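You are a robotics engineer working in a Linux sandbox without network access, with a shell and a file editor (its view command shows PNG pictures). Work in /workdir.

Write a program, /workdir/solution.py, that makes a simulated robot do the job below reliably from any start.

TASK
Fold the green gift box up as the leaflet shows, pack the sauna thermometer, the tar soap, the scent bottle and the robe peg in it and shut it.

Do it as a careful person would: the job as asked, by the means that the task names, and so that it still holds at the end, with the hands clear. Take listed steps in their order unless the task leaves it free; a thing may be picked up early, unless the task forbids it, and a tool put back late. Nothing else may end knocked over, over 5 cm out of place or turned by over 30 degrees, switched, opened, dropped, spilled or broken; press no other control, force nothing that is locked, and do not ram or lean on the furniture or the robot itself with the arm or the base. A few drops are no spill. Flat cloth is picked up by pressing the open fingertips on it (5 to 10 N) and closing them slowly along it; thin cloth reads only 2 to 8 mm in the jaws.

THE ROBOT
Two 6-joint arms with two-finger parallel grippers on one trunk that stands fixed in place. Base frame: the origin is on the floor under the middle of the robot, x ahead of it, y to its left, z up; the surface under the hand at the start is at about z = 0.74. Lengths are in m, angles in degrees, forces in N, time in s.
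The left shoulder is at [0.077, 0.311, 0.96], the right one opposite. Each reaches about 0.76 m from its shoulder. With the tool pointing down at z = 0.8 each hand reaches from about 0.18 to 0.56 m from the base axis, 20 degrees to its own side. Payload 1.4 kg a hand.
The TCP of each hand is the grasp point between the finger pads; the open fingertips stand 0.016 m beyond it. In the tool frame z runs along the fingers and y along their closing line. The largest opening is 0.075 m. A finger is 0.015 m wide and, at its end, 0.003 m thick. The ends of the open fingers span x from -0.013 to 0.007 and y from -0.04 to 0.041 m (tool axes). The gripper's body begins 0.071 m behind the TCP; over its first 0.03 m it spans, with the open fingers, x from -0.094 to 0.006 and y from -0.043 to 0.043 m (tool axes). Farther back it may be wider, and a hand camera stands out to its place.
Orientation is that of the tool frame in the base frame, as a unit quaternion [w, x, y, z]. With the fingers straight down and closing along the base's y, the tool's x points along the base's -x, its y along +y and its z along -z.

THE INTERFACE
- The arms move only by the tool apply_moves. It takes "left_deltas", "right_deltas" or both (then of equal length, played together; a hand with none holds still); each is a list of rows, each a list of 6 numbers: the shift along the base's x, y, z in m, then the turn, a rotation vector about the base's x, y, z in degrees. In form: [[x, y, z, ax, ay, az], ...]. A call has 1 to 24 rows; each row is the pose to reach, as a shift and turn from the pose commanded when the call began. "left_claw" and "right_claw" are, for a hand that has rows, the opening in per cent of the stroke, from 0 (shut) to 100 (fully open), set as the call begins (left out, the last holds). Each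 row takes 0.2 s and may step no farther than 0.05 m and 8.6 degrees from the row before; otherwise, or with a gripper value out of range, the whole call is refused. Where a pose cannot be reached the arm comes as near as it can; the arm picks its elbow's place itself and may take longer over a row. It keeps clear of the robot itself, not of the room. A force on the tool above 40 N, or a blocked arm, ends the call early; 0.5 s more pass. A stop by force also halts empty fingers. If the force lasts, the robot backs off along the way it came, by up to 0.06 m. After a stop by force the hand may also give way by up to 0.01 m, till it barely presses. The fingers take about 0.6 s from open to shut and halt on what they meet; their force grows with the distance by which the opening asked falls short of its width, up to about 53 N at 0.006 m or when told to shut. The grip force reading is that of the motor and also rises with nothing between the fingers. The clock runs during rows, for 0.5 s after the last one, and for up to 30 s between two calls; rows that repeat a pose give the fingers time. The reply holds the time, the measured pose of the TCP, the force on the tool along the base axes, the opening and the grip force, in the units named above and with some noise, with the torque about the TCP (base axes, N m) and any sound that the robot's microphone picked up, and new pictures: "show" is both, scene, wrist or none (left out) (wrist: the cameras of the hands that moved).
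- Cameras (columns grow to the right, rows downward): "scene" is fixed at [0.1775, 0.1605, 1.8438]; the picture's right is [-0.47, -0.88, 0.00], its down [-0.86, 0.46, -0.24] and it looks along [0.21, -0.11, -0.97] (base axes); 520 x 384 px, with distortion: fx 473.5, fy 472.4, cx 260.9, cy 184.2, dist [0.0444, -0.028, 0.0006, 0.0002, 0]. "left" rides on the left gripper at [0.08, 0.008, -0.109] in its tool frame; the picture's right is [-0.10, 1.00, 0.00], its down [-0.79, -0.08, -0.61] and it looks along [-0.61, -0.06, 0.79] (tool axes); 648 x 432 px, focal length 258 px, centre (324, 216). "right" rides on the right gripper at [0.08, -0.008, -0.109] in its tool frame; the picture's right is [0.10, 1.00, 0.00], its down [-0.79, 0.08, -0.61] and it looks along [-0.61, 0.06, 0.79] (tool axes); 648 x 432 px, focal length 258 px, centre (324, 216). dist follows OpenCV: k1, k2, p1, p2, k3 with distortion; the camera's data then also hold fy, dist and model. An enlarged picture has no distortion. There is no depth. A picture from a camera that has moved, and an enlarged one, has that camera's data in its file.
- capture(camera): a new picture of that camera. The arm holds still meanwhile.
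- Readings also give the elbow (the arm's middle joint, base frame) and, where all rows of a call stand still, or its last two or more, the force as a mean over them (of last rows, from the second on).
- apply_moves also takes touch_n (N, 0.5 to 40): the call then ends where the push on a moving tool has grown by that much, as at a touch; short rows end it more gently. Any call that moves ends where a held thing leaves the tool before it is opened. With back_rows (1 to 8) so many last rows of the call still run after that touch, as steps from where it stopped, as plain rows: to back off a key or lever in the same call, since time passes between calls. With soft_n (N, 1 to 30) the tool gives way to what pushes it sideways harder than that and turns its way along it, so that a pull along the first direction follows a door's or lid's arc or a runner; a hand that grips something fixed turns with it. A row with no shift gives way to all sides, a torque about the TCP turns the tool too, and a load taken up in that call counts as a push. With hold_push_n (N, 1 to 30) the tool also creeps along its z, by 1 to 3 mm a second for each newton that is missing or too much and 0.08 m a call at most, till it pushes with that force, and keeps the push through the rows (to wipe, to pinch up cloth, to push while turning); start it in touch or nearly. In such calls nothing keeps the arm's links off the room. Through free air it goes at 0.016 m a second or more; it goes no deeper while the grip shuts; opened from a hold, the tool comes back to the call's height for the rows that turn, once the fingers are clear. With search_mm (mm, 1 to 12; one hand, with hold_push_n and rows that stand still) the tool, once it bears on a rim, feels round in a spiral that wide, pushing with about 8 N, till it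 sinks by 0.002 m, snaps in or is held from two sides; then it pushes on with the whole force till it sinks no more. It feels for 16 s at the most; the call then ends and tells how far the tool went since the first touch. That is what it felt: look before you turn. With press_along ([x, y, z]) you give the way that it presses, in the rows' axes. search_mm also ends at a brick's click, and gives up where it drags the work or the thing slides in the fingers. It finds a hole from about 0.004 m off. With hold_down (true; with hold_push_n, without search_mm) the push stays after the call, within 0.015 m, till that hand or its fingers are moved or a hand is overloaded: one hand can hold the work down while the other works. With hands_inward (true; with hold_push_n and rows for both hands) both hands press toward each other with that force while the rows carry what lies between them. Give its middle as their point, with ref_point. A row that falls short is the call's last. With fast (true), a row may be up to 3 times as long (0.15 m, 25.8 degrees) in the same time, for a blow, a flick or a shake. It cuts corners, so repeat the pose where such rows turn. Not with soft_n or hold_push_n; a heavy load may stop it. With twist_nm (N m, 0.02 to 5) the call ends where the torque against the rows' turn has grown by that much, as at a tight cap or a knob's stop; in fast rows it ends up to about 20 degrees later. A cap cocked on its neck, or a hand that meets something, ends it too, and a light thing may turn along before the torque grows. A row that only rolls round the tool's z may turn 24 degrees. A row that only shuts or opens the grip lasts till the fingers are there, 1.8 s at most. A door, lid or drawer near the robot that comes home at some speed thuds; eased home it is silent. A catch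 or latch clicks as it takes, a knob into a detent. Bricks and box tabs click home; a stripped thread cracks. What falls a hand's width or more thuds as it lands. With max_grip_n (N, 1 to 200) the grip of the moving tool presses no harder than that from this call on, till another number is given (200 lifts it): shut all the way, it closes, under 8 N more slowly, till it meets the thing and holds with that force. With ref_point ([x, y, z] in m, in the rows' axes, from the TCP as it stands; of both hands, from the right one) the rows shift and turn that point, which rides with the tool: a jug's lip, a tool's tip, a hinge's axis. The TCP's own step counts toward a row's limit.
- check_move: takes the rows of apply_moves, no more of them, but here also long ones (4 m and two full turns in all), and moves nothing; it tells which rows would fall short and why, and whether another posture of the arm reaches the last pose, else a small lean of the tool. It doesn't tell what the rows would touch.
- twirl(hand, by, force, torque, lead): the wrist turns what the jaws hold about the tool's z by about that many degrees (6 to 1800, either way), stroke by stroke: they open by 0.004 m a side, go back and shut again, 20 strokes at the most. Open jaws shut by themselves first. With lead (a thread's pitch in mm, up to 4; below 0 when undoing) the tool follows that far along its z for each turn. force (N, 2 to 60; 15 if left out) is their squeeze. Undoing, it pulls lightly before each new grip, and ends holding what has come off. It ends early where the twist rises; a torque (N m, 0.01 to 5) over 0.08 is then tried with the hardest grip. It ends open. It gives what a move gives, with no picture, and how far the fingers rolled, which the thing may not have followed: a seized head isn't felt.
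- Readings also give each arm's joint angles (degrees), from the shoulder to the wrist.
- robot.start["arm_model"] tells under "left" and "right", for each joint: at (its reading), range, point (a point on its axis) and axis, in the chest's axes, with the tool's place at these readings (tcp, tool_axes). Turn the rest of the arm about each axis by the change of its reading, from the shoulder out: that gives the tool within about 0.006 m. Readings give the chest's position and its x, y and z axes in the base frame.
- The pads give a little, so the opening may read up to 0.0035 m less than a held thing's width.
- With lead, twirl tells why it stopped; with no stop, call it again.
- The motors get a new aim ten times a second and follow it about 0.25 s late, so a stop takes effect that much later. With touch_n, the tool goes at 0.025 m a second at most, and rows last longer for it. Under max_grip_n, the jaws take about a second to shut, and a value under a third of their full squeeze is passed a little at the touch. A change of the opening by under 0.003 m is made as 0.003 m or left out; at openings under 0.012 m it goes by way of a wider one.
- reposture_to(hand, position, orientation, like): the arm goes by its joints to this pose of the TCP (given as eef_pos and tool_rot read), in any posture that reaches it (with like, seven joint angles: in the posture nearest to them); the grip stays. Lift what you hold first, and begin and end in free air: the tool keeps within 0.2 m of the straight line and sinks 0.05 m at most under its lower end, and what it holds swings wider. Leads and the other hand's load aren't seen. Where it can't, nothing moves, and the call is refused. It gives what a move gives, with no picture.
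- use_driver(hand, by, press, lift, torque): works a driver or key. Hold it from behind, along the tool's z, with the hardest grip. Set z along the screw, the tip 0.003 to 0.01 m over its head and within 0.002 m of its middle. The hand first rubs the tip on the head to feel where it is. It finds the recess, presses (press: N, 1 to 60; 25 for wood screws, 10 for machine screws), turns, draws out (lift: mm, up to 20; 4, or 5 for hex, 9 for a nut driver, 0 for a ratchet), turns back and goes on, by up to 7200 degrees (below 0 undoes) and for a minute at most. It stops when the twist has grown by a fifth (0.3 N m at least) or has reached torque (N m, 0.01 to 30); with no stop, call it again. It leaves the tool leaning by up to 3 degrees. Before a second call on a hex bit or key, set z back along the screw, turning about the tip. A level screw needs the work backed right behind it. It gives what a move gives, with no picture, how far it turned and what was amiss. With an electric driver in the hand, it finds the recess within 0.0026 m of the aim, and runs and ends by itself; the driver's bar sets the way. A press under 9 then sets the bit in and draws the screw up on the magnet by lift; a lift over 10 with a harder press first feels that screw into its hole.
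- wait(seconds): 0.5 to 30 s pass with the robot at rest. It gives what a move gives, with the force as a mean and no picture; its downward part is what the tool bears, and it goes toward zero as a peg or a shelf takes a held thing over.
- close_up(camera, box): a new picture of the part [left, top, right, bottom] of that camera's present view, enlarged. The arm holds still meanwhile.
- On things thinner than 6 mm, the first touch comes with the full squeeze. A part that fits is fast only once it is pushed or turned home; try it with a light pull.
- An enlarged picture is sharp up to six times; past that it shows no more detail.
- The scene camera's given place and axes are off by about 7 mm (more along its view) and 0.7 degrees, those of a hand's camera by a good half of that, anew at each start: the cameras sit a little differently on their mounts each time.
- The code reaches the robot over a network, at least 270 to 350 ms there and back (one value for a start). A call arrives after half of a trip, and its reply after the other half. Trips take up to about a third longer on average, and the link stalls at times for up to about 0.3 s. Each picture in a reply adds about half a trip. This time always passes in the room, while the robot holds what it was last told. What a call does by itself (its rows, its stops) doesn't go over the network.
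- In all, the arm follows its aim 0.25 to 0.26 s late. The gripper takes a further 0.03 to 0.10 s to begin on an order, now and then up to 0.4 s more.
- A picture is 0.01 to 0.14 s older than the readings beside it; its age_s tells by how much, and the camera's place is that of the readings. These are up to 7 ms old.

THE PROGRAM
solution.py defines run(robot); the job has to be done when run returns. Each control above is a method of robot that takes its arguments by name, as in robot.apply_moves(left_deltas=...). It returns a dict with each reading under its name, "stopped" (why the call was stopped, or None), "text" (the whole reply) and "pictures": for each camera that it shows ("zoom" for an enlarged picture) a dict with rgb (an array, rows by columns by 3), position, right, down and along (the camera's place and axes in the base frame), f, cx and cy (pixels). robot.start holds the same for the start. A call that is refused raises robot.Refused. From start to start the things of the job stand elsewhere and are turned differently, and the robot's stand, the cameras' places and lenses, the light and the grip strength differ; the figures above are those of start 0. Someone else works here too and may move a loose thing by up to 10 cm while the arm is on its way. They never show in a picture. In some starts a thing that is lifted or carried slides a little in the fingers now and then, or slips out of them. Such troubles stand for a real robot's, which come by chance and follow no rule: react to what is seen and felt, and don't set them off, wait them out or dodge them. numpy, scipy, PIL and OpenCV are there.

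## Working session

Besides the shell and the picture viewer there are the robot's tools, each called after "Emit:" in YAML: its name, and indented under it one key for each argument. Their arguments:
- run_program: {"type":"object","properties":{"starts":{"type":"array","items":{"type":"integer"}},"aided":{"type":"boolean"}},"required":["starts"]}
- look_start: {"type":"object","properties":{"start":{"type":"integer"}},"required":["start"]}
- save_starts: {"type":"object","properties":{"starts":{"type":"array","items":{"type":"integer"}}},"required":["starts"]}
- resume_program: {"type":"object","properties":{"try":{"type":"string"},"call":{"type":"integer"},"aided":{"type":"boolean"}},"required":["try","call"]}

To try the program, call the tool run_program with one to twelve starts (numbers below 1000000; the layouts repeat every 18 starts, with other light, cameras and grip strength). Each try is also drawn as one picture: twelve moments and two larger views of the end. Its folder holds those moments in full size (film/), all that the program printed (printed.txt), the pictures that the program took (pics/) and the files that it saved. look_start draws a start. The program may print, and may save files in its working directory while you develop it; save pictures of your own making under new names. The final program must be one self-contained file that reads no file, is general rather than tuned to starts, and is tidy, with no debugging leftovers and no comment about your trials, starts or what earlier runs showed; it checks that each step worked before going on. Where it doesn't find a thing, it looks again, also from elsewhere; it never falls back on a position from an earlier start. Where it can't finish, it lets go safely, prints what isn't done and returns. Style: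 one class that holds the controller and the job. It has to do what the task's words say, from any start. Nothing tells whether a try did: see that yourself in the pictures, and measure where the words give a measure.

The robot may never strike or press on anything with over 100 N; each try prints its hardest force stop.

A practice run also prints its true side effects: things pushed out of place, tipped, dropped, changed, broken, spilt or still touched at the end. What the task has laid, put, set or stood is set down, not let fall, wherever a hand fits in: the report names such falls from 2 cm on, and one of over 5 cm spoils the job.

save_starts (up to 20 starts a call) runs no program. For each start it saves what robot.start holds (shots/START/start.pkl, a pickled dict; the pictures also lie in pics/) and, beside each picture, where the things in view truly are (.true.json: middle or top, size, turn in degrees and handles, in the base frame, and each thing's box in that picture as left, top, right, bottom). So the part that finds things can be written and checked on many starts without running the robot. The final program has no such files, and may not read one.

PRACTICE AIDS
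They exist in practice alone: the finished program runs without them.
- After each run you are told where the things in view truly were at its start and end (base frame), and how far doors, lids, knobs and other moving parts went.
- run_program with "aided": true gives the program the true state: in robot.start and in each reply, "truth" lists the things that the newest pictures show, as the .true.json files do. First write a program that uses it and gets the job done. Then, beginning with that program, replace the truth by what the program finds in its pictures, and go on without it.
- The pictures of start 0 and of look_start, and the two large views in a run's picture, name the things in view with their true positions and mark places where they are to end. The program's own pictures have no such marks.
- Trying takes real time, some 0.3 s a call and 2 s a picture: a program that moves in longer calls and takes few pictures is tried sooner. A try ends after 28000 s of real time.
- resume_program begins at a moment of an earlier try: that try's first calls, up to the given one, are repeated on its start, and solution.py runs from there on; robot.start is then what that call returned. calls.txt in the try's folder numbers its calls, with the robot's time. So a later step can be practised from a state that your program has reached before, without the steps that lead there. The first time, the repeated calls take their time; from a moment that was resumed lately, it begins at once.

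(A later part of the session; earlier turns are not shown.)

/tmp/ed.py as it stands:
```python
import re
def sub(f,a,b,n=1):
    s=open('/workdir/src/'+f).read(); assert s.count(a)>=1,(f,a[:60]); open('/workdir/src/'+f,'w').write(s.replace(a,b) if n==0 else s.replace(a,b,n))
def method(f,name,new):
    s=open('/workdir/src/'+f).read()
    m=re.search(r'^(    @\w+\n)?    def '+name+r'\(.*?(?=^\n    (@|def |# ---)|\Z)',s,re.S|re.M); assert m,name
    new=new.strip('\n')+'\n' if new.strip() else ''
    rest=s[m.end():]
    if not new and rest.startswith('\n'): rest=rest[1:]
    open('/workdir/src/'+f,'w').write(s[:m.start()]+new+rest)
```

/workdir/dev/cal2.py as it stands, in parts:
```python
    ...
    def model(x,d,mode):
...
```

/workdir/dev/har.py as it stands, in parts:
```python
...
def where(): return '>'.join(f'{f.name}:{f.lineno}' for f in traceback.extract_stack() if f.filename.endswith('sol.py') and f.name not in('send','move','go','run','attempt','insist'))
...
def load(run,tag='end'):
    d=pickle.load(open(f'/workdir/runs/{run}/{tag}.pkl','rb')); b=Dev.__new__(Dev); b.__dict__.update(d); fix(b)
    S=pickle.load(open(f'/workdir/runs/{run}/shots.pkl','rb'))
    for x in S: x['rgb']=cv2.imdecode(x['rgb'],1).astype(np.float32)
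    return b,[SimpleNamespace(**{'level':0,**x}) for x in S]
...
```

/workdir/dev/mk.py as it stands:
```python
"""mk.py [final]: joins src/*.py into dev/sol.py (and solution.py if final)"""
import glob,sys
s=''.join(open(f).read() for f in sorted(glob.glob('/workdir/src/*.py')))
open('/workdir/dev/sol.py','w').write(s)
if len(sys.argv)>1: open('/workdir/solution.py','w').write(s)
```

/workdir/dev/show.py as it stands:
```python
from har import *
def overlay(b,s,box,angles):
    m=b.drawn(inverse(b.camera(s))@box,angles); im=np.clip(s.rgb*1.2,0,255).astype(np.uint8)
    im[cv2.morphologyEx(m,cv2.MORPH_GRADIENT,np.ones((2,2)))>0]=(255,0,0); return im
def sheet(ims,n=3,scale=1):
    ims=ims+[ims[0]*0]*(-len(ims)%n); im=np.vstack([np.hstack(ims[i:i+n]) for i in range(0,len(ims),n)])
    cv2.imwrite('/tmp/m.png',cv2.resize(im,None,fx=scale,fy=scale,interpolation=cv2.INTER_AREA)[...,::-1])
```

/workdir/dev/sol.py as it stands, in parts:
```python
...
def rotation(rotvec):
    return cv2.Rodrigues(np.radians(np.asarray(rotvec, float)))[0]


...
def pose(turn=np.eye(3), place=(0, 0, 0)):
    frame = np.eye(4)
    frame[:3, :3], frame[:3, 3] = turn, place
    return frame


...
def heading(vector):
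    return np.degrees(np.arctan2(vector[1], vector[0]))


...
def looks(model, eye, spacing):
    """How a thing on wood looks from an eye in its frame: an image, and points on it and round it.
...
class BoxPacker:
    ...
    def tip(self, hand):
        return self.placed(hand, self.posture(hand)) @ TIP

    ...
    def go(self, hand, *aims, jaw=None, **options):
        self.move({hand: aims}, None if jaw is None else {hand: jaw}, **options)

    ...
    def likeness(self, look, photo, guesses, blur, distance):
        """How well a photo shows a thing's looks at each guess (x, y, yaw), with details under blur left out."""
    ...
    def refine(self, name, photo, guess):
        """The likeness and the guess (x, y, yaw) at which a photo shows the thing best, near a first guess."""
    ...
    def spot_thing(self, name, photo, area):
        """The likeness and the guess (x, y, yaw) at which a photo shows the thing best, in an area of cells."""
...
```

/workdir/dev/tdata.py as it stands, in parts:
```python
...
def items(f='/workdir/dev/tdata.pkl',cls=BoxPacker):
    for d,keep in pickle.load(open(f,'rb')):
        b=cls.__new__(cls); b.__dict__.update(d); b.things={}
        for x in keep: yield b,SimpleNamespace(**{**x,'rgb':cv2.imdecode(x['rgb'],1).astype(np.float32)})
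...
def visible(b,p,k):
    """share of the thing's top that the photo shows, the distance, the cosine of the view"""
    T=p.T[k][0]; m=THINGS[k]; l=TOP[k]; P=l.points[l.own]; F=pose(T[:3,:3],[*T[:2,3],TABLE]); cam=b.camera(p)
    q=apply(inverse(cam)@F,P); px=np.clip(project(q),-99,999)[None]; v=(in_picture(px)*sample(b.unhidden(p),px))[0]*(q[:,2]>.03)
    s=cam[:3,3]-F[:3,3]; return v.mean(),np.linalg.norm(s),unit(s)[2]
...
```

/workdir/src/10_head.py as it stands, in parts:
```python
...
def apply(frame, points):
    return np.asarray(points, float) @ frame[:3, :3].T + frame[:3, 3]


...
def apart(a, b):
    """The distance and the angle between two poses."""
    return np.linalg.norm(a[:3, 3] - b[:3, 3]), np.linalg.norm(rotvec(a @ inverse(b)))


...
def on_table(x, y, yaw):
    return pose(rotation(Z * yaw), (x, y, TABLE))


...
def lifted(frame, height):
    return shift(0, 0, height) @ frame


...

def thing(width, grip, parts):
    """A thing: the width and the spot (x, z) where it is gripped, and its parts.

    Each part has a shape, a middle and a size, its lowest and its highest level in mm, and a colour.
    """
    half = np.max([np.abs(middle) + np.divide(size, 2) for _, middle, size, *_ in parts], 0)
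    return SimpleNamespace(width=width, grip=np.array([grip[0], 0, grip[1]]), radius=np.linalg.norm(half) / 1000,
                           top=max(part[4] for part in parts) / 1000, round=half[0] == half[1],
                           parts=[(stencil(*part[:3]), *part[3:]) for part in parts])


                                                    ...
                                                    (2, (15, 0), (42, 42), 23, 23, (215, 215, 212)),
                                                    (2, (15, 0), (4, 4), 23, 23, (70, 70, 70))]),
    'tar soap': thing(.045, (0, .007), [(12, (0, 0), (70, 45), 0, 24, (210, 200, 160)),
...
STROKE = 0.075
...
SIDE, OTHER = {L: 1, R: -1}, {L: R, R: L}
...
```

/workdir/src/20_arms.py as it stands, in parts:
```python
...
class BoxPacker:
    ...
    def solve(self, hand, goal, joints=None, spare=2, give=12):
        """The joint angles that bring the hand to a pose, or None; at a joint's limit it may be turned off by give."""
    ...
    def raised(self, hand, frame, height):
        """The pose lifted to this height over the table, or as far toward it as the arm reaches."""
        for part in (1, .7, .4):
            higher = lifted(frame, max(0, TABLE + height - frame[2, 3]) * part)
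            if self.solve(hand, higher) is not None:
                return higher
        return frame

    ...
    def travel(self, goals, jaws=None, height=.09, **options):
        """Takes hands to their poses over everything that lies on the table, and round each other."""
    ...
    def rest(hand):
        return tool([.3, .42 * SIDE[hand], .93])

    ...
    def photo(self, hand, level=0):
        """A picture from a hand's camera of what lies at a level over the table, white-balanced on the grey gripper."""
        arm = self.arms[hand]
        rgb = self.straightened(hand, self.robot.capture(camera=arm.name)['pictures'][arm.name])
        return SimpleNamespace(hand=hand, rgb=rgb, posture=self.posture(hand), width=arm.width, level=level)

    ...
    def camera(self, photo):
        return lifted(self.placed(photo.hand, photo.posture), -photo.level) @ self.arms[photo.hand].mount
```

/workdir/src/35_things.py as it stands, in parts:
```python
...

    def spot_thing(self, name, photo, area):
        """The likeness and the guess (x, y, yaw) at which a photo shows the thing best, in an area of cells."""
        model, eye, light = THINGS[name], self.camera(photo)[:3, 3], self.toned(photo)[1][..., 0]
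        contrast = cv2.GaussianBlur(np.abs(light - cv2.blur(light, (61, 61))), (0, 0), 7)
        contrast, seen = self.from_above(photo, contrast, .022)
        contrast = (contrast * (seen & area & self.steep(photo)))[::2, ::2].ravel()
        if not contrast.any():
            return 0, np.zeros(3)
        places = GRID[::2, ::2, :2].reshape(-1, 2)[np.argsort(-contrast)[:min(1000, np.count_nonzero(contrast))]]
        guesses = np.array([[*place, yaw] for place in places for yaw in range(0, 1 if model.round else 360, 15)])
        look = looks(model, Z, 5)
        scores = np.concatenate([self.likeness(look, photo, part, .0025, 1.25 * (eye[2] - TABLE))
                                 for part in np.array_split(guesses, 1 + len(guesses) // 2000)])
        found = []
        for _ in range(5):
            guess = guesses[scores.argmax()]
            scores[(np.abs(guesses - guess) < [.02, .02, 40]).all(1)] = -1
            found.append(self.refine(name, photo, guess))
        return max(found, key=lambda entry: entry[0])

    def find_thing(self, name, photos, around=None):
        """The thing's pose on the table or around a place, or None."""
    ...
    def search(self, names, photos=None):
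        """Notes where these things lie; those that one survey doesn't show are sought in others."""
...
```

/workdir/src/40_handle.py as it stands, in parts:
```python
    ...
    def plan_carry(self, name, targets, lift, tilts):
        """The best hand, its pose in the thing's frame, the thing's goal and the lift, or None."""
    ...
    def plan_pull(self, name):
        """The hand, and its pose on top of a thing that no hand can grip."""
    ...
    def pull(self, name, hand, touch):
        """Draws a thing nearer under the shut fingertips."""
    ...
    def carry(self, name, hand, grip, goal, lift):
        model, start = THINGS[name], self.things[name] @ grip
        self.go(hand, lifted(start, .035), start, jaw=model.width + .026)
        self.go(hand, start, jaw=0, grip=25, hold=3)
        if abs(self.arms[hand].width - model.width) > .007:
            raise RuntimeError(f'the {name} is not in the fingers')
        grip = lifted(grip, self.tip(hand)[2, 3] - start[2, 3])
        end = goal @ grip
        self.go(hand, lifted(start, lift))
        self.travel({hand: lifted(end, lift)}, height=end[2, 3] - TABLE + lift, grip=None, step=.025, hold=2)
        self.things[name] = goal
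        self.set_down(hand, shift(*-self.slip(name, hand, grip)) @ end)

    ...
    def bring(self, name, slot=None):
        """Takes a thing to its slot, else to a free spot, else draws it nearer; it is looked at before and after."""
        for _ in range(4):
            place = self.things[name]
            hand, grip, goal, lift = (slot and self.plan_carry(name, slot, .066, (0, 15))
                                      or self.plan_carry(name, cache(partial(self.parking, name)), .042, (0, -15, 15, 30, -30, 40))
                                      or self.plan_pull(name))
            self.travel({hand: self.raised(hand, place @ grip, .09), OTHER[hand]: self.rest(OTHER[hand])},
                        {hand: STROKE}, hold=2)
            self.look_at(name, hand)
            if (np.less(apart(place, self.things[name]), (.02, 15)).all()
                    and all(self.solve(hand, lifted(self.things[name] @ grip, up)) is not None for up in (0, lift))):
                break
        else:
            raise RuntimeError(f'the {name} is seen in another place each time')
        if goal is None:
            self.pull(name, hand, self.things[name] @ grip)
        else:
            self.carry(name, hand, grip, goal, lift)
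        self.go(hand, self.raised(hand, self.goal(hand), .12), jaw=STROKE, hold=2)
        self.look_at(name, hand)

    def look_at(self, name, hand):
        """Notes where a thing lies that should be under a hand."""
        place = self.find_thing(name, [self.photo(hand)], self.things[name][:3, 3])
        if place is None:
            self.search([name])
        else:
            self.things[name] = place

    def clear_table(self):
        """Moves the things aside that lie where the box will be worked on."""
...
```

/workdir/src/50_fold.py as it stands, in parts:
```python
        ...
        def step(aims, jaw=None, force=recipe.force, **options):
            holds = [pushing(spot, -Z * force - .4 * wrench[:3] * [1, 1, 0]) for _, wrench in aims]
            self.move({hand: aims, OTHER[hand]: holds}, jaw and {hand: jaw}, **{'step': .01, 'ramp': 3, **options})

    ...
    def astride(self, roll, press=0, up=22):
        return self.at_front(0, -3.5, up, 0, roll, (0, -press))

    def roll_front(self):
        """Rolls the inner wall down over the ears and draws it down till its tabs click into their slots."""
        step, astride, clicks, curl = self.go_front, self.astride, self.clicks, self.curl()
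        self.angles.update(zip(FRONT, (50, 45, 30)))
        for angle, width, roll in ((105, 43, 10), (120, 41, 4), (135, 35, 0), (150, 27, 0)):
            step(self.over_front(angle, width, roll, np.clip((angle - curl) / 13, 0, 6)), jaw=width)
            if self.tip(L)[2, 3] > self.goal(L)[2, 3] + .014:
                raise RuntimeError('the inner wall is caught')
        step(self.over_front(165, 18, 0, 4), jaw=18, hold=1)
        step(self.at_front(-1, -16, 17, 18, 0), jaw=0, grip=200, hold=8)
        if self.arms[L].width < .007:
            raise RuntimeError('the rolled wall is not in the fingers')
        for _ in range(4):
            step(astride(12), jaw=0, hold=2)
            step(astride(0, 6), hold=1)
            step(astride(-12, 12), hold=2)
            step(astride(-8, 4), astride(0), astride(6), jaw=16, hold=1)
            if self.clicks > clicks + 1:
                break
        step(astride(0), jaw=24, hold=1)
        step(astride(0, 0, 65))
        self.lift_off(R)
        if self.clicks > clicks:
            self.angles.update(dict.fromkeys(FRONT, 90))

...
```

View /tmp/m.png

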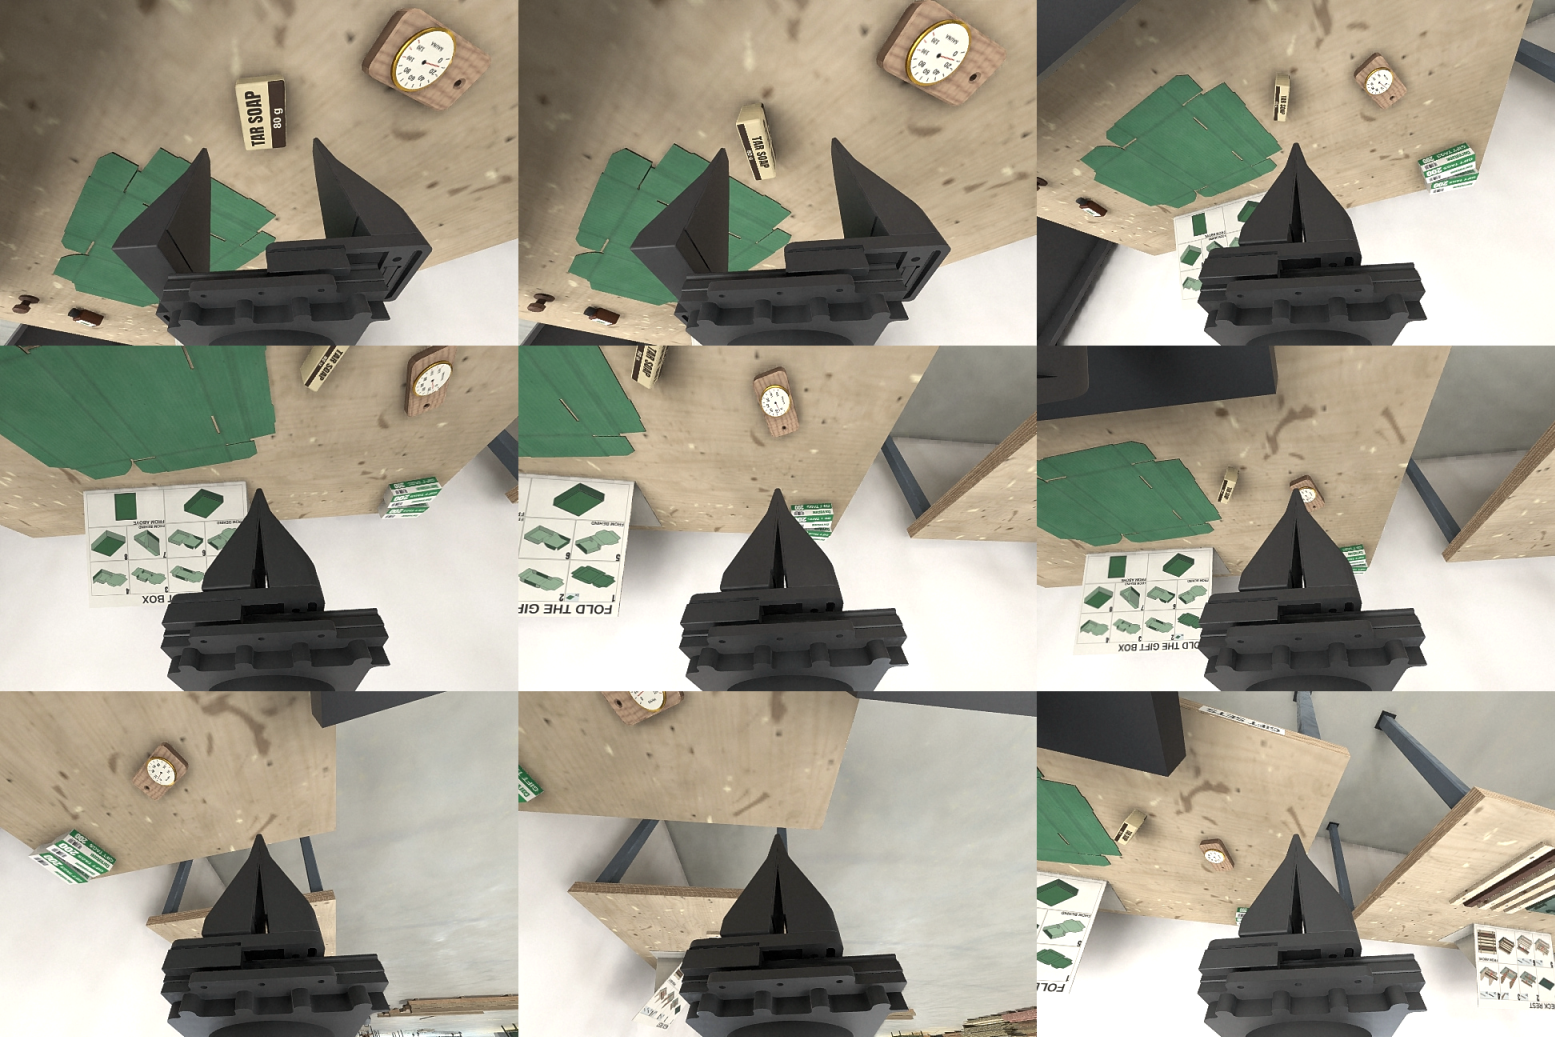

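Emit:
resume_program:
  try: "117_start230"
  call: 295
  aided: true

```text
start 230: the program ran to its end; ended at 748 s after 24 calls; force stops 0; side effects: none; picture: runs/121_start230/film.png
truly, at the start (base frame, m): green gift box middle [0.365, -0.029, 0.741], turned -174.0 degrees; sauna thermometer middle [0.694, 0.162, 0.752], turned 120.0 degrees; green gift box inside top [0.365, -0.031, 0.743], turned -174.0 degrees; tar soap middle [0.257, 0.306, 0.752], turned -16.0 degrees; scent bottle middle [0.486, -0.429, 0.752], turned 154.0 degrees; robe peg middle [0.285, -0.439, 0.755], turned 101.0 degrees; green gift box wall top middle [0.351, 0.103, 0.742], turned to 0.0 degrees (shut 90.0, open 0.0); green gift box front wall middle [0.354, 0.076, 0.742], turned to 0.0 degrees (shut 90.0, open 0.0); green gift box inner wall middle [0.348, 0.13, 0.742], turned to 0.0 degrees (shut 90.0, open 0.0); green gift box back wall middle [0.376, -0.134, 0.741], turned to 0.0 degrees (shut 90.0, open 0.0); green gift box lid middle [0.386, -0.234, 0.742], turned to -0.0 degrees (shut 90.0, open 0.0); green gift box right front ear middle [0.229, 0.064, 0.742], turned to 0.0 degrees (shut 90.0, open 0.0); green gift box right lid wing middle [0.272, -0.25, 0.741], turned to 0.0 degrees (shut 90.0, open 0.0); green gift box right back ear middle [0.251, -0.147, 0.741], turned to 0.0 degrees (shut 90.0, open 0.0); green gift box lid flap middle [0.396, -0.33, 0.742], turned to 0.0 degrees (shut 90.0, open 0.0); green gift box right side middle [0.24, -0.042, 0.741], turned to 0.0 degrees (shut 90.0, open 0.0)
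truly, at the end (base frame, m): green gift box middle [0.404, 0.047, 0.742], turned 175.0 degrees; sauna thermometer middle [0.694, 0.162, 0.752], turned 120.0 degrees; green gift box inside top [0.403, 0.045, 0.743], turned 175.0 degrees; tar soap middle [0.329, 0.416, 0.752], turned 25.0 degrees; scent bottle middle [0.486, -0.429, 0.752], turned 154.0 degrees; robe peg middle [0.285, -0.439, 0.755], turned 101.0 degrees; green gift box wall top middle [0.41, 0.125, 0.79], turned to 80.4 degrees (shut 90.0, open 0.0); green gift box inner wall middle [0.41, 0.121, 0.767], turned to 98.6 degrees (shut 90.0, open 0.0); green gift box front wall middle [0.41, 0.128, 0.766], turned to 89.5 degrees (shut 90.0, open 0.0); green gift box lid flap middle [0.379, -0.255, 0.742], turned to 0.1 degrees (shut 90.0, open 0.0); green gift box lid middle [0.387, -0.159, 0.741], turned to 0.0 degrees (shut 90.0, open 0.0); green gift box left side middle [0.504, 0.038, 0.766], turned to 90.8 degrees (shut 90.0, open 0.0); green gift box right side middle [0.303, 0.055, 0.766], turned to 91.5 degrees (shut 90.0, open 0.0); green gift box right back ear middle [0.324, -0.024, 0.765], turned to 92.7 degrees (shut 90.0, open 0.0); green gift box left back ear middle [0.471, -0.039, 0.765], turned to 87.6 degrees (shut 90.0, open 0.0); green gift box left lid wing middle [0.501, -0.172, 0.742], turned to 0.1 degrees (shut 90.0, open 0.0)
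truly, parts that move: green gift box wall top turns from 90 (shut) to 0 (open) degrees: 0 at the start, -0.1 to 85.9 on the way, 80.4 at the end; green gift box front wall turns from 90 (shut) to 0 (open) degrees: 0 at the start, -0.1 to 90.6 on the way, 89.5 at the end; green gift box inner wall turns from 90 (shut) to 0 (open) degrees: 0 at the start, -0.1 to 110.3 on the way, 98.6 at the end; green gift box back wall turns from 90 (shut) to 0 (open) degrees: 0 at the start, -0.1 to 0.2 on the way, -0 at the end; green gift box lid turns from 90 (shut) to 0 (open) degrees: -0 at the start, -0.1 to -0 on the way, 0 at the end; green gift box right front ear turns from 90 (shut) to 0 (open) degrees: 0 at the start, 0 to 92 on the way, 89.6 at the end; green gift box right lid wing turns from 90 (shut) to 0 (open) degrees: 0 at the start, 0 to 0.2 on the way, 0.2 at the end; green gift box right back ear turns from 90 (shut) to 0 (open) degrees: 0 at the start, 0 to 93 on the way, 92.7 at the end
```

```bash
cd /workdir; tools/wl 121_start230 200 600 | grep -v "let_\|check err\|shif" | cut -c1-130
```

```text
263 700s] TEXT ['stopped (left hand): the held thing left the tool; the commanded pose is now the measured one'] rows 0 roll_front
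265 roll88 front=89 wt=84 iw=81 ffe=90 b[1 2] r[3 -1 1]w0F21
266 roll88 b[1 2] l[-2 -2 5]w16F8
267 roll89 front=90 wt=75 iw=93 b[1 2] l[-1 0 6]w14F6
268 roll93 wt=64 iw=110 b[1 2] l[-1 1 1]w12F8
269 roll94 wt=77 iw=103 b[1 2] l[-1 0 1]w9F8
270 712s] TEXT ['heard: click, click'] rows 4 roll_front:1695>go_front:1601
270 roll95 wt=82 iw=99 b[1 2] l[0 0 1]w11F17
271 roll96 b[1 2] l[-1 -1 1]w16F4
272 roll99 b[1 2] l[-1 -2 1]w24F5
273 roll00 b[1 2] l[0 -1 1]w24F4
274 roll01 b[1 2] r[0 1 0]w0F3
279 730s] seen 0.406,0.050,176 e-1,-0,-0.1 front=90 wt=80(-3) iw=99(-9)
282 pres08 b[1 0] l[2 -4 -2]w0F22
283 pres09 b[1 0] l[-1 -4 2]w0F4
286 747s] seen 0.406,0.050,176 e-1,0,-0.1 
286 747s] MARK s7
286 747s] MARK end
```

```bash
cd /workdir; for d in runs/1{04,11,12,13,14,15,16,17}_*; do t=$(grep -h "TROUBLE" $d/log.txt 2>/dev/null | grep "carry\|bring\|pull" | sed 's/ [0-9]*s\] TROUBLE//; s/; the commanded.*one//; s/|.*bring:[0-9]*//; s/stopped in row//' | cut -c1-90 | tr '\n' ';'); u=$(grep -h "tilt [1-9]" $d/log.txt 2>/dev/null| wc -l); echo "$(basename $d) tilted:$u $t"; done | cut -c1-330; tools/wl 117_start215 440 600 | grep -v "let_" | cut -c1-170
```

```text
104_start11 tilted:0 
104_start12 tilted:0 
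104_start13 tilted:0 
104_start16 tilted:0 
104_start17 tilted:0 
104_start4 tilted:0 
104_start5 tilted:0 
104_start6 tilted:0 
104_start7 tilted:0 [102 the scent bottle is not in the fingers >carry:1234;
104_start8 tilted:0 [89 the tar soap is not in the fingers >carry:1234;
104_start9 tilted:0 
111_start182 tilted:2 [440 the tar soap is not in the fingers >carry:1239;
111_start184 tilted:2 [91  3 (left hand): the held thing left the tool >carry:1242>go:563>move:537>send:76>send:;
111_start185 tilted:1 
111_start186 tilted:1 [67 the robe peg is not in the fingers >carry:1239;[109 the tar soap is seen in another place each time ;[124 the tar soap is seen in another place each time ;[139 the tar soap is seen in another place each time ;
111_start187 tilted:1 [451 the tar soap is not in the fingers >carry:1239;
111_start189 tilted:2 
111_start192 tilted:2 [396 a pose is out of the left hand's reach >carry:1236>go:563>move:530;
111_start193 tilted:2 
111_start194 tilted:0 [65 the tar soap is not in the fingers >carry:1239;
112_start194 tilted:0 
112_start197 tilted:0 
113_start194 tilted:0 
114_start211 tilted:0 
115_start197 tilted:0 
116_start197 tilted:0 
117_start215 tilted:0 [466 the sauna thermometer is seen in another place each time ;[488  3 (left hand): the held thing left the tool >carry:1303>go:608>move:582>send:76>send;[507 the sauna thermometer is seen in another place each time ;[526 the sauna thermometer is seen in another place each time ;[545 the sauna thermometer i
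117_start216 tilted:0 [68 the robe peg is not in the fingers >carry:1300;
117_start217 tilted:0 
117_start219 tilted:0 
117_start224 tilted:0 [108 the tar soap is not in the fingers >carry:1300;
117_start226 tilted:0 [407  5 (left hand): the held thing left the tool >carry:1303>go:608>move:582>send:76>send;[459  5 (right hand): the held thing left the tool >carry:1303>go:608>move:582>send:76>sen;
117_start227 tilted:0 [92 the sauna thermometer is not in the fingers >carry:1300;
117_start229 tilted:0 [474 the robe peg is not in the fingers >carry:1300;
117_start230 tilted:0 
440 swee77 flap=79 b[1 -1] r[-1 1 1]w75F8 l[3 1 2]w0F21
441 swee81 flap=96 b[1 -1] r[-1 1 -1]w31F12 l[3 1 2]w0F17
443 swee92 flap=54 b[1 -1] r[-2 3 1]w30F3 l[2 0 2]w0F10
444 swee94 b[1 -1] l[1 1 3]w0F2
447 1079s] seen 0.383,0.232,179 e-0,0,0.1 flap=54
447 1079s] MARK s10
450 shif21 b[0 0] l[0 -2 0]w30F2
451 shif22 b[0 -2] l[3 -2 -3]w9F2
452 shif23 b[25 228] l[0 -2 0]w9F4
453 shif25 b[-2 -5] l[-1 -2 0]w28F1
454 shif26 b[-2 -5] l[-1 0 1]w28F2
457 1103s] seen 0.352,0.005,180 e-1,3,0.2 
457 1103s] MARK s11
460 1113s] thing ometer 1 0.85 err 1,6,-1 at 0.05,0.53 tilt 0
462 1118s] thing ometer 1 0.83 err 2,-4,39 at 0.06,0.53 tilt 0
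464 1123s] thing ometer 1 0.83 err 2,16,-39 at 0.04,0.53 tilt 0
466 1129s] thing ometer 1 0.83 err 3,-6,47 at 0.06,0.53 tilt 0
466 1129s] TROUBLE the sauna thermometer is seen in another place each time | attempt:1790><lambda>:1391>bring:1351
476 1146s] seen 0.352,0.005,180 e-1,3,0.1 
479 1156s] thing ometer 1 0.84 err 2,17,-39 at 0.04,0.53 tilt 0
481 1162s] thing ometer 1 0.83 err 3,-6,46 at 0.06,0.53 tilt 0
483 1168s] thing ometer 1 0.83 err 2,17,-40 at 0.04,0.53 tilt 0
485 1175s] thing ometer 1 0.83 err 2,14,-36 at 0.04,0.53 tilt 0
486 carr97 b[1 -3] l[-1 1 15]w75F14
487 carr98 b[1 -3] l[4 10 17]w56F17
488 1184s] TEXT ['stopped in row 3 (left hand): the held thing left the tool; the commanded pose is now the measured one'] rows 3 <genexpr>:1798>pack:1391><lambda>:1391>b
488 carr03 b[1 -3] l[0 0 0]w32F2
488 1184s] TROUBLE stopped in row 3 (left hand): the held thing left the tool; the commanded pose is now the measured one | attempt:1790><lambda>:1391>bring:1355>carry:13
498 1199s] seen 0.352,0.005,180 e-1,3,0.1 
501 1208s] thing ometer 1 0.85 err -3,6,-0 at 0.05,0.52 tilt 0
503 1212s] thing ometer 1 0.82 err 0,15,-34 at 0.04,0.53 tilt 0
505 1216s] thing ometer 1 0.86 err -2,5,0 at 0.05,0.52 tilt 0
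507 1221s] thing ometer 1 0.82 err 1,15,-37 at 0.04,0.53 tilt 0
507 1221s] TROUBLE the sauna thermometer is seen in another place each time | attempt:1790><lambda>:1391>bring:1351
517 1238s] seen 0.352,0.005,180 e-1,3,0.1 
520 1246s] thing ometer 1 0.87 err -2,5,0 at 0.05,0.52 tilt 0
522 1252s] thing ometer 1 0.82 err 0,15,-34 at 0.04,0.53 tilt 0
524 1256s] thing ometer 1 0.86 err -1,5,0 at 0.05,0.52 tilt 0
526 1261s] thing ometer 1 0.82 err -0,15,-37 at 0.04,0.53 tilt 0
526 1261s] TROUBLE the sauna thermometer is seen in another place each time | attempt:1790><lambda>:1391>bring:1351
536 1278s] seen 0.352,0.005,180 e-2,3,0.1 
539 1286s] thing ometer 1 0.86 err -2,5,1 at 0.05,0.52 tilt 0
541 1292s] thing ometer 1 0.82 err 0,15,-37 at 0.04,0.53 tilt 0
543 1297s] thing ometer 1 0.87 err -2,5,1 at 0.05,0.52 tilt 0
545 1302s] thing ometer 1 0.82 err 1,15,-37 at 0.04,0.53 tilt 0
545 1302s] TROUBLE the sauna thermometer is seen in another place each time | attempt:1790><lambda>:1391>bring:1351
555 1319s] seen 0.352,0.005,180 e-2,3,0.1 
555 1319s] Traceback (most recent call last):
555 1319s] MARK end
```

```bash
cd /workdir; cat > /tmp/a.py <<'E'
from show import *
b,S=load('117_start215')
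ph=[s for s in S if s.n in (460,462,464,466)]
sheet([np.clip(s.rgb*1.1,0,255).astype(np.uint8) for s in ph],2,1)
E
tools/py /tmp/a.py; cat dev/tdata.py dev/tsw.py | cut -c1-220
```

```text
"""dataset of photos with the things' true poses (program frame)"""
from har import *
import glob
def build(runs,out):
    D=[]
    for run in runs:
        d=pickle.load(open(f'/workdir/runs/{run}/end.pkl','rb')); b=Dev.__new__(Dev); b.__dict__.update(d)
        S=pickle.load(open(f'/workdir/runs/{run}/shots.pkl','rb')); keep=[]
        for x in S:
            w=x['where']
            if not any(k in w for k in('survey','look_at','slip')) or 'truth' not in x: continue
            T={}
            for k in THINGS:
                if k in x['truth']:
                    t=x['truth'][k]; T[k]=(b.W@b.flip@pose(rotation(Z*t['yaw']),t['centre'])@b.flip,t['tilt'],k in x['fresh'])
            keep.append(dict(hand=x['hand'],rgb=x['rgb'],posture=x['posture'],width=x['width'],level=x.get('level',0),n=x['n'],T=T,kind='slip' if 'slip' in w else 'survey' if 'survey' in w else 'look',run=run))
        D.append(({k:d[k] for k in('arms','flip','mirrored','room','leaflet','W') if k in d},keep))
    pickle.dump(D,open(out,'wb'))
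def items(f='/workdir/dev/tdata.pkl',cls=BoxPacker):
    for d,keep in pickle.load(open(f,'rb')):
        b=cls.__new__(cls); b.__dict__.update(d); b.things={}
        for x in keep: yield b,SimpleNamespace(**{**x,'rgb':cv2.imdecode(x['rgb'],1).astype(np.float32)})
TOP={k:looks(m,Z,6) for k,m in THINGS.items()}
def visible(b,p,k):
    """share of the thing's top that the photo shows, the distance, the cosine of the view"""
    T=p.T[k][0]; m=THINGS[k]; l=TOP[k]; P=l.points[l.own]; F=pose(T[:3,:3],[*T[:2,3],TABLE]); cam=b.camera(p)
    q=apply(inverse(cam)@F,P); px=np.clip(project(q),-99,999)[None]; v=(in_picture(px)*sample(b.unhidden(p),px))[0]*(q[:,2]>.03)
    s=cam[:3,3]-F[:3,3]; return v.mean(),np.linalg.norm(s),unit(s)[2]
if __name__=='__main__': build([r.split('/')[-1] for a in sys.argv[1:] for r in sorted(glob.glob(f'/workdir/runs/{a}*'))],'/workdir/dev/tdata.pkl')
import tev,sol,json
from tev import *
def ev(P,ks,part):
    out=[]
    for i,(b,p) in enumerate(items()):
        if i%2!=part: continue
        for k in p.T:
            if k[-4:] not in ks: continue
            T,tilt,fresh=p.T[k]; v,d,c=visible(b,p,k); held=T[2,3]>.77
            if p.kind=='slip':
                if not held: continue
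                T=lifted(T,-p.level); area=np.linalg.norm((GRID-T[:3,3])[...,:2],axis=2)<.03
            else:
                if (v<.2 or c<.45) and (i//2)%6: continue
                area=b.room>0 if p.kind=='survey' else np.linalg.norm((GRID-T[:3,3])[...,:2],axis=2)<.14
                if p.kind=='look' and v<.2: area=np.linalg.norm((GRID-b.camera(p)[:3,3])[...,:2],axis=2)<.16
            t=time.time(); s,x=b.refine(k,p,np.r_[T[:2,3]+np.random.uniform(-.006,.006,2),heading(T[:,0])]) if p.kind=='slip' else b.spot_thing(k,p,area); t=time.time()-t
            e=inverse(T)@on_table(*x); a=0 if THINGS[k].round else heading(e[:,0])
            out.append(dict(i=i,run=p.run,n=p.n,k=k,kind=p.kind,v=v,d=d,c=c,s=s,x=x,e=e[:2,3],a=a,t=t,ok=np.linalg.norm(e[:2,3])<.024 and abs(a)<12))
    return out
def rep(O):
    for k in THINGS:
        o=[]
        for kind in(('survey','look'),('slip',)):
            Q=[o for o in O if o['k']==k and o['kind'] in kind]; G=[o for o in Q if (o['v']>.75 or kind==('slip',)) and o['c']>.55]
            if not Q: continue
            good=np.array([o['s'] for o in G if o['ok']] or [0]); bad=np.sort([o['s'] for o in Q if np.linalg.norm(o['e'])>.03] or [0]); near=np.sort([o['s'] for o in Q if not o['ok'] and np.linalg.norm(o['e'])<=.03] or 
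            o.append(f"{sum(o['ok'] for o in G)}/{len(G)} {np.percentile(good,[0,5,25,50]).round(2)} F{bad[-2:][::-1].round(2)} N{near[-2:][::-1].round(2)}")
        if o: print('  ',k[-4:],*o,round(np.mean([o['t'] for o in O]),2))
if __name__=='__main__':
    from multiprocessing import Pool
    cv2.setNumThreads(1); base={}
    with Pool(2) as Q:
        for a in sys.argv[2:]:
            P={**base,**eval(f'dict({a})')}; O=sum(Q.starmap(ev,[(P,sys.argv[1],i) for i in(0,1)]),[]); print(a); rep(O)
    pickle.dump(O,open('/tmp/tev_sol.pkl','wb'))
```

View /tmp/m.png

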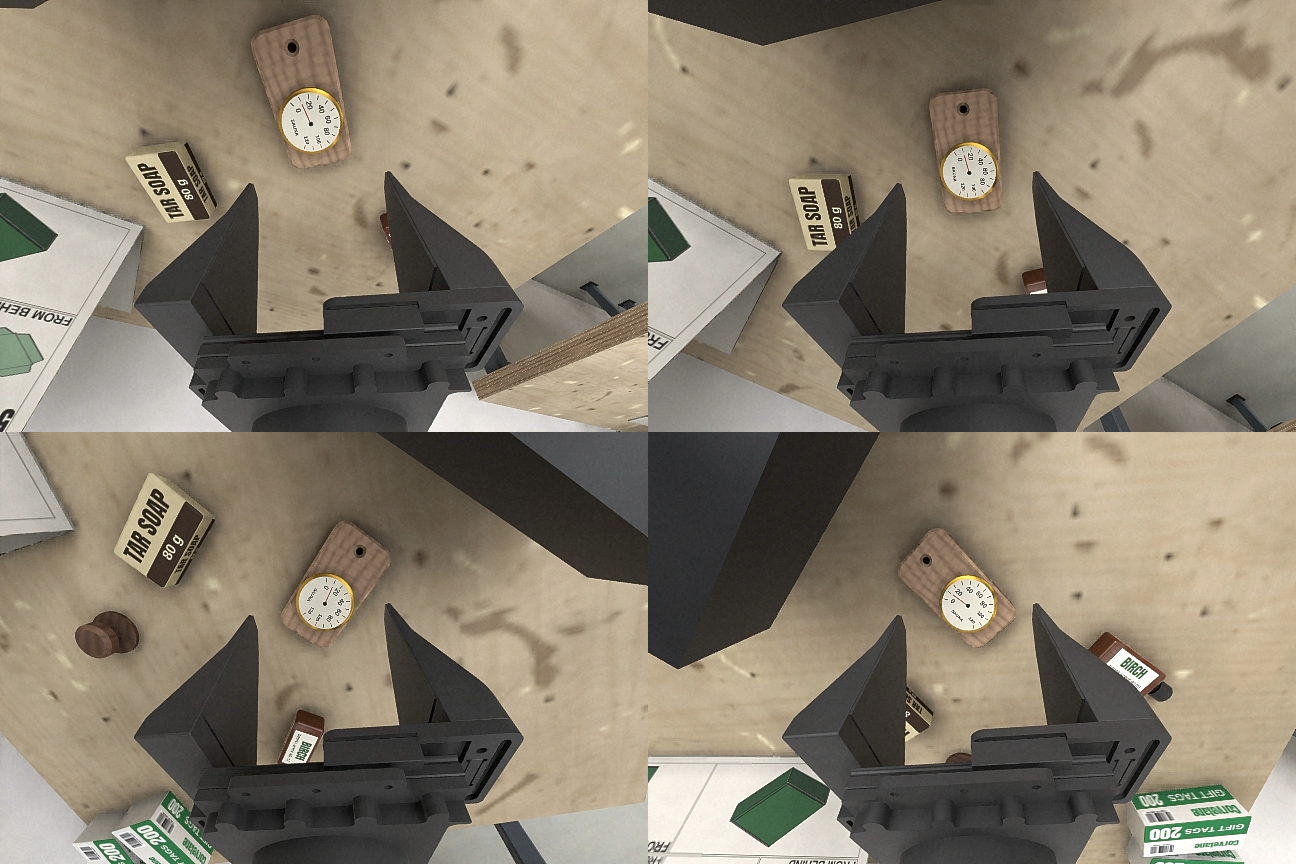

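```bash
cd /workdir; cat > /tmp/a.py <<'E'
from show import *
b,S=load('117_start215'); k='sauna thermometer'
ph=[s for s in S if s.n in (462,464,466)]
for p in ph:
    t=p.truth[k]; T=b.W@b.flip@pose(rotation(Z*t['yaw']),t['centre'])@b.flip; g=np.r_[T[:2,3],heading(T[:,0])]
    print('true',g,b.refine(k,p,g))
    orig=b.refine
    def r(n,ph,guess):
        o=orig(n,ph,guess); print('   ',guess,o); return o
    b.refine=r
    b.spot_thing(k,p,np.linalg.norm(GRID-T[:3,3],axis=2)<.14); del b.refine
E
tools/py /tmp/a.py
```

```text
true [ 0.0581  0.5253 85.7223] ((0.85516304), ([ 0.052 ,  0.5249, 85.1223]))
    [  0.06    0.528 120.   ] ((0.8251714), ([  0.0614,   0.5272, 122.25  ]))
    [  0.068   0.536 165.   ] ((0.81022745), ([  0.068,   0.536, 166.05 ]))
    [ 0.052  0.528 75.   ] ((0.8546824), ([ 0.052 ,  0.5248, 85.35  ]))
    [  0.06    0.552 240.   ] ((0.7924878), ([  0.06  ,   0.5528, 243.45  ]))
    [  0.044   0.552 315.   ] ((0.76501715), ([  0.044 ,   0.5517, 307.05  ]))
true [ 0.0581  0.5253 85.7223] ((0.8576851), ([ 0.0513,  0.5249, 85.1223]))
    [  0.06    0.528 120.   ] ((0.8173487), ([  0.0605,   0.5268, 121.65  ]))
    [ 0.044  0.528 60.   ] ((0.83286667), ([ 0.0421,  0.5287, 47.1   ]))
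    [  0.06    0.552 240.   ] ((0.8154287), ([  0.0593,   0.5528, 243.45  ]))
    [ 0.036  0.536 15.   ] ((0.8280872), ([ 0.04  ,  0.5316, 31.95  ]))
    [  0.068   0.536 165.   ] ((0.79049325), ([  0.0668,   0.5348, 162.15  ]))
true [ 0.0581  0.5253 85.7223] ((0.84730834), ([ 0.0522,  0.5241, 85.1223]))
    [ 0.044  0.528 45.   ] ((0.82356113), ([ 0.044,  0.528, 49.05 ]))
    [  0.068   0.536 165.   ] ((0.8187356), ([  0.068,   0.534, 160.2  ]))
    [  0.06    0.528 120.   ] ((0.8266234), ([  0.064,   0.528, 132.45 ]))
    [  0.044   0.552 315.   ] ((0.7863498), ([  0.0437,   0.55  , 312.45  ]))
    [  0.06    0.552 240.   ] ((0.79167855), ([  0.06  ,   0.5527, 245.85  ]))
```

```bash
cd /workdir; ls -la dev/tdata.pkl; du -sh runs; ls runs/*/shots.pkl | wc -l; ls runs/1[01]*/shots.pkl | tr '\n' ' ' | sed 's/runs.//g; s/.shots.pkl//g'; df -h /workdir | tail -1; cat > /tmp/a.py <<'E'
from tdata import *
print({p.run for b,p in items()})
E
tools/py /tmp/a.py
```

```text
-rw-r--r-- 1 agent agent 42979321 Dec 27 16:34 dev/tdata.pkl
2.5G	runs
40
100_start2 101_start17 102_start15 104_start17 105_start7 106_start12 106_start15 106_start16 106_start8 107_start12 108_start12 109_start12 110_start12 111_start182 111_start184 111_start185 111_start186 111_start187 111_start189 111_start192 111_start193 111_start194 112_start194 112_start197 113_start194 115_start197 116_start197 117_start215 117_start216 117_start217 117_start219 117_start224 117_start226 117_start227 117_start229 117_start230 118_start230 119_start230 /dev/vda        252G  4.0G   78G   5% /
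{'111_start193', '111_start194', '111_start184', '111_start185', '111_start186', '111_start192', '111_start182', '111_start187', '111_start189'}
```

```bash
cd /workdir; tools/py dev/tdata.py 111 117 105 106 100 101 102; cat > /tmp/a.py <<'E'
from tdata import *
k='sauna thermometer'; m=THINGS[k]; hub=np.array([.015,0])
def spin(b,p,g,rad,blur,sp=3):
    look=looks(m,Z,sp); look.weights=look.weights*0+np.float32(np.linalg.norm(look.points[:,:2]-hub,axis=1)>rad)*np.where(look.own,1,W)
    c=g[:2]+(rotation(Z*g[2])[:2,:2]@hub)
    yaws=np.arange(0,360,4.); G=np.array([[*(c-rotation(Z*y)[:2,:2]@hub),y] for y in yaws])
    d=np.linalg.norm(b.camera(p)[:3,3]-[*c,TABLE]); s=b.likeness(look,p,G,blur,d); return yaws,s
res={}
from collections import defaultdict
R=defaultdict(list)
for i,(b,p) in enumerate(items()):
    if k not in p.T or p.kind=='slip': continue
    T,tilt,fresh=p.T[k]; v,d,c=visible(b,p,k)
    if v<.75 or c<.55 or T[2,3]>.77 or tilt>10: continue
    s0,g=b.refine(k,p,np.r_[T[:2,3],heading(T[:,0])])
    for W,rad,blur in ((.2,0,.001),(.2,.028,.001),(1,.028,.001),(.5,.028,.002),(1,.028,.002),(1,.032,.001)):
        y,s=spin(b,p,g,rad,blur); e=np.abs((y-heading(T[:,0])+180)%360-180)
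        R[W,rad,blur].append((s[e<8].max(),s[e<8].max()-s[e>25].max(),e[s.argmax()],p.kind=='look'))
for key,r in R.items():
    r=np.array(r)
    for kind in (0,1):
        q=r[r[:,3]==kind]; print(key,kind,len(q),'score',np.percentile(q[:,0],[0,50]).round(2),'margin',np.percentile(q[:,1],[0,2,10,50]).round(3),'err',np.percentile(q[:,2],[50,95,100]).round())
E
time tools/py /tmp/a.py
```

```text
Traceback (most recent call last):
  File "/workdir/dev/tdata.py", line 29, in <module>
    if __name__=='__main__': build([r.split('/')[-1] for a in sys.argv[1:] for r in sorted(glob.glob(f'/workdir/runs/{a}*'))],'/workdir/dev/tdata.pkl')
                             ~~~~~^^^^^^^^^^^^^^^^^^^^^^^^^^^^^^^^^^^^^^^^^^^^^^^^^^^^^^^^^^^^^^^^^^^^^^^^^^^^^^^^^^^^^^^^^^^^^^^^^^^^^^^^^^^^^^^^^^^^^
  File "/workdir/dev/tdata.py", line 7, in build
    d=pickle.load(open(f'/workdir/runs/{run}/end.pkl','rb')); b=Dev.__new__(Dev); b.__dict__.update(d)
                  ~~~~^^^^^^^^^^^^^^^^^^^^^^^^^^^^^^^^^^^^^
FileNotFoundError: [Errno 2] No such file or directory: '/workdir/runs/105_start7/end.pkl'
(0.2, 0, 0.001) 0 35 score [0.71 0.78] margin [-0.023 -0.018  0.013  0.042] err [  1.  45. 173.]
(0.2, 0, 0.001) 1 60 score [0.69 0.82] margin [0.001 0.01  0.038 0.056] err [2. 3. 7.]
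(0.2, 0.028, 0.001) 0 35 score [0.11 0.3 ] margin [0.038 0.04  0.06  0.198] err [1. 3. 3.]
(0.2, 0.028, 0.001) 1 60 score [0.11 0.39] margin [0.052 0.12  0.176 0.298] err [1. 3. 3.]
(1, 0.028, 0.001) 0 35 score [0.09 0.26] margin [0.039 0.053 0.076 0.172] err [1. 3. 3.]
(1, 0.028, 0.001) 1 60 score [0.15 0.36] margin [0.084 0.099 0.158 0.283] err [1. 3. 3.]
(0.5, 0.028, 0.002) 0 35 score [0.1  0.29] margin [0.044 0.047 0.081 0.19 ] err [1. 3. 5.]
(0.5, 0.028, 0.002) 1 60 score [0.14 0.38] margin [0.095 0.096 0.168 0.307] err [2. 3. 7.]
(1, 0.028, 0.002) 0 35 score [0.09 0.27] margin [0.031 0.045 0.078 0.169] err [1. 3. 3.]
(1, 0.028, 0.002) 1 60 score [0.13 0.36] margin [0.081 0.089 0.141 0.283] err [2. 3. 7.]
(1, 0.032, 0.001) 0 35 score [0.14 0.28] margin [0.068 0.07  0.093 0.181] err [1. 3. 3.]
(1, 0.032, 0.001) 1 60 score [0.17 0.38] margin [0.109 0.123 0.157 0.301] err [1. 3. 3.]
real	0m25.459s
user	0m25.241s
sys	0m0.416s
```

```bash
cd /workdir; cat > /tmp/e.py <<'E'
from ed import *
sub('10_head.py','''def thing(width, grip, parts):
    """A thing: the width and the spot (x, z) where it is gripped, and its parts.
''','''def thing(width, grip, parts, dial=None):
    """A thing: the width and the spot (x, z) where it is gripped, its parts, and the middle of its dial.
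''')
sub('10_head.py',"round=half[0] == half[1],\n","round=half[0] == half[1], dial=dial,\n")
sub('10_head.py',"(2, (15, 0), (4, 4), 23, 23, (70, 70, 70))]),","(2, (15, 0), (4, 4), 23, 23, (70, 70, 70))], (.015, 0)),")
sub('35_things.py',"""        return max(found, key=lambda entry: entry[0])
""","""        score, guess = max(found, key=lambda entry: entry[0])
        return score, self.refine(name, photo, self.spin(model, photo, guess))[1] if model.dial else guess
""")
sub('35_things.py',"""    def spot_thing(""",'''    def spin(self, model, photo, guess):
        """A guess turned about the thing's dial to where the rest of the thing fits best."""
        look, hub = looks(model, Z, 3), apply(on_table(*guess), [*model.dial, 0])
        look.weights *= np.linalg.norm(look.points[:, :2] - model.dial, axis=1) > .028
        guesses = np.array([[*(hub[:2] - rotation(Z * yaw)[:2, :2] @ model.dial), yaw] for yaw in range(0, 360, 4)])
        distance = np.linalg.norm(self.camera(photo)[:3, 3] - hub)
        return guesses[self.likeness(look, photo, guesses, .001, distance).argmax()]

    def spot_thing(''')
sub('40_handle.py',"""        self.go(hand, lifted(start, .035), start, jaw=model.width + .026)
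""","""        self.go(hand, lifted(start, .03), start, jaw=model.width + .026, step=.008, hold=1)
        if self.tip(hand)[2, 3] > start[2, 3] + .007:
            self.go(hand, lifted(start, .04))
            raise RuntimeError(f'a finger has come down on the {name}')
""")
method('40_handle.py','bring','''    def hover(self, name, hand, grip, lift):
        """Brings a hand down over a thing by stages; tells whether the thing still lies as it was planned for."""
        planned = self.things[name]
        for height in (.09, .045):
            self.travel({hand: self.raised(hand, self.things[name] @ grip, height), OTHER[hand]: self.rest(OTHER[hand])},
                        {hand: STROKE}, hold=2)
            self.look_at(name, hand)
            if (np.greater(apart(planned, self.things[name]), (.02, 15)).any()
                    or any(self.solve(hand, lifted(self.things[name] @ grip, up)) is None for up in (0, lift))):
                return False
        return True

    def bring(self, name, slot=None):
        """Takes a thing to its slot, else to a free spot, else draws it nearer; it is looked at before and after."""
        for _ in range(4):
            hand, grip, goal, lift = (slot and self.plan_carry(name, slot, .066, (0, 15))
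                                      or self.plan_carry(name, cache(partial(self.parking, name)), .042, (0, -15, 15, 30, -30, 40))
                                      or self.plan_pull(name))
            if self.hover(name, hand, grip, lift):
                break
        else:
            raise RuntimeError(f'the {name} is seen in another place each time')
        if goal is None:
            self.pull(name, hand, self.things[name] @ grip)
        else:
            self.carry(name, hand, grip, goal, lift)
        self.go(hand, self.raised(hand, self.goal(hand), .12), jaw=STROKE, hold=2)
        self.look_at(name, hand)
''')
method('40_handle.py','look_at','''    def look_at(self, name, hand):
        """Notes where a thing lies that should be under a hand."""
        place, over = self.find_thing(name, [self.photo(hand)], self.things[name][:3, 3]), self.goal(hand)
        if place is None:
            self.search([name])
            self.travel({hand: over, OTHER[hand]: self.rest(OTHER[hand])}, {hand: STROKE})
        else:
            self.things[name] = place
''')
sub('50_fold.py',"""        for _ in range(4):
            step(astride(12), jaw=0, hold=2)""","""        for _ in range(5):
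            locked = self.clicks > clicks + 1
            step(astride(12), jaw=0, hold=2)""")
sub('50_fold.py',"""            if self.clicks > clicks + 1:
                break""","""            if locked:
                break""")
E
tools/py /tmp/e.py; python3 dev/mk.py; grep -h "~ nip" runs/117*/log.txt | grep " r\[" | awk '{k=$4; n=split($0,a,"F"); v[k]=v[k]" "a[n]} END{for(k in v) print k, v[k]}' | sort; grep -h "~ nip" runs/117*/log.txt | grep " l\[" | awk '{k=$4; n=split($0,a,"F"); v[k]=v[k]" "a[n]} END{for(k in v) print k, v[k]}' | sort;  grep "force" runs/11[1-7]*/log.txt | grep TEXT | sed 's/the commanded.*rows//; s/<genexpr>:[0-9]*>//' | cut -c6-220
```

```text
nip:25  25 26 24 25 24 22 24 24 24 25 24 25 23 25 25 23 26 25 24 25 24 24 26 26 26
nip:26  24 25 23 23 24 22 23 23 22 24 23 24 24 24 24 22 26 26 24 25 24 23 27 26 25
nip:27  25 23 22 25 24 23 24 24 22 25 24 24 22 24 23 22 25 26 23 25 24 23 1 1 26
nip:29  19 17 17 26 19 16 16 16 15 19 15 19 19 19 17 20 14 17 17 16 19 18 20
nip:31  1 2 3 3 2 3 2 2 2 4 1 2 2 1 1 3 2 3 3 3 3 2 3
nip:25  26 28 25 24 23 26 23 25 27 26 22 24 22 22 24 23 24 27 25 21 26 25 25 24
nip:26  23 27 27 22 21 27 21 22 26 23 22 23 21 21 25 20 23 27 21 20 26 19 19 25
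nip:27  21 27 26 22 20 26 20 19 27 20 21 24 20 17 24 21 20 28 20 18 25 19 19 25
nip:29  14 21 21 15 15 18 16 13 20 14 13 17 15 14 20 14 14 17 14 14 20 12 15 17
nip:31  3 3 3 2 5 1 1 2 2 6 3 3 5 3 1 5 3 2 6 3 1 2 4 2
111_start184/log.txt:[177 420s] TEXT ['stopped in row 1 (right hand): the force on the tool passed its limit at 40 N (the readings are from after the stop);  1 fold_edge:1452>achieve:1744>fold:1445>nip:1365
112_start194/log.txt:[124 311s] TEXT ['stopped in row 1 (right hand): the force on the tool passed its limit at 40 N (the readings are from after the stop);  1 fold_edge:1498>achieve:1790>fold:1491>nip:1411
112_start194/log.txt:[345 812s] TEXT ['stopped in row 2 (right hand): the force on the tool passed its limit at 40 N (the readings are from after the stop);  2 fold_edge:1498>achieve:1790>fold:1491>nip:1410
117_start230/log.txt:[127 316s] TEXT ['stopped in row 1 (right hand): the force on the tool passed its limit at 40 N (the readings are from after the stop);  1 fold_edge:1514>achieve:1806>fold:1507>nip:1427
117_start230/log.txt:[142 346s] TEXT ['stopped in row 1 (right hand): the force on the tool passed its limit at 40 N (the readings are from after the stop);  1 fold_edge:1514>achieve:1806>fold:1507>nip:1427
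```

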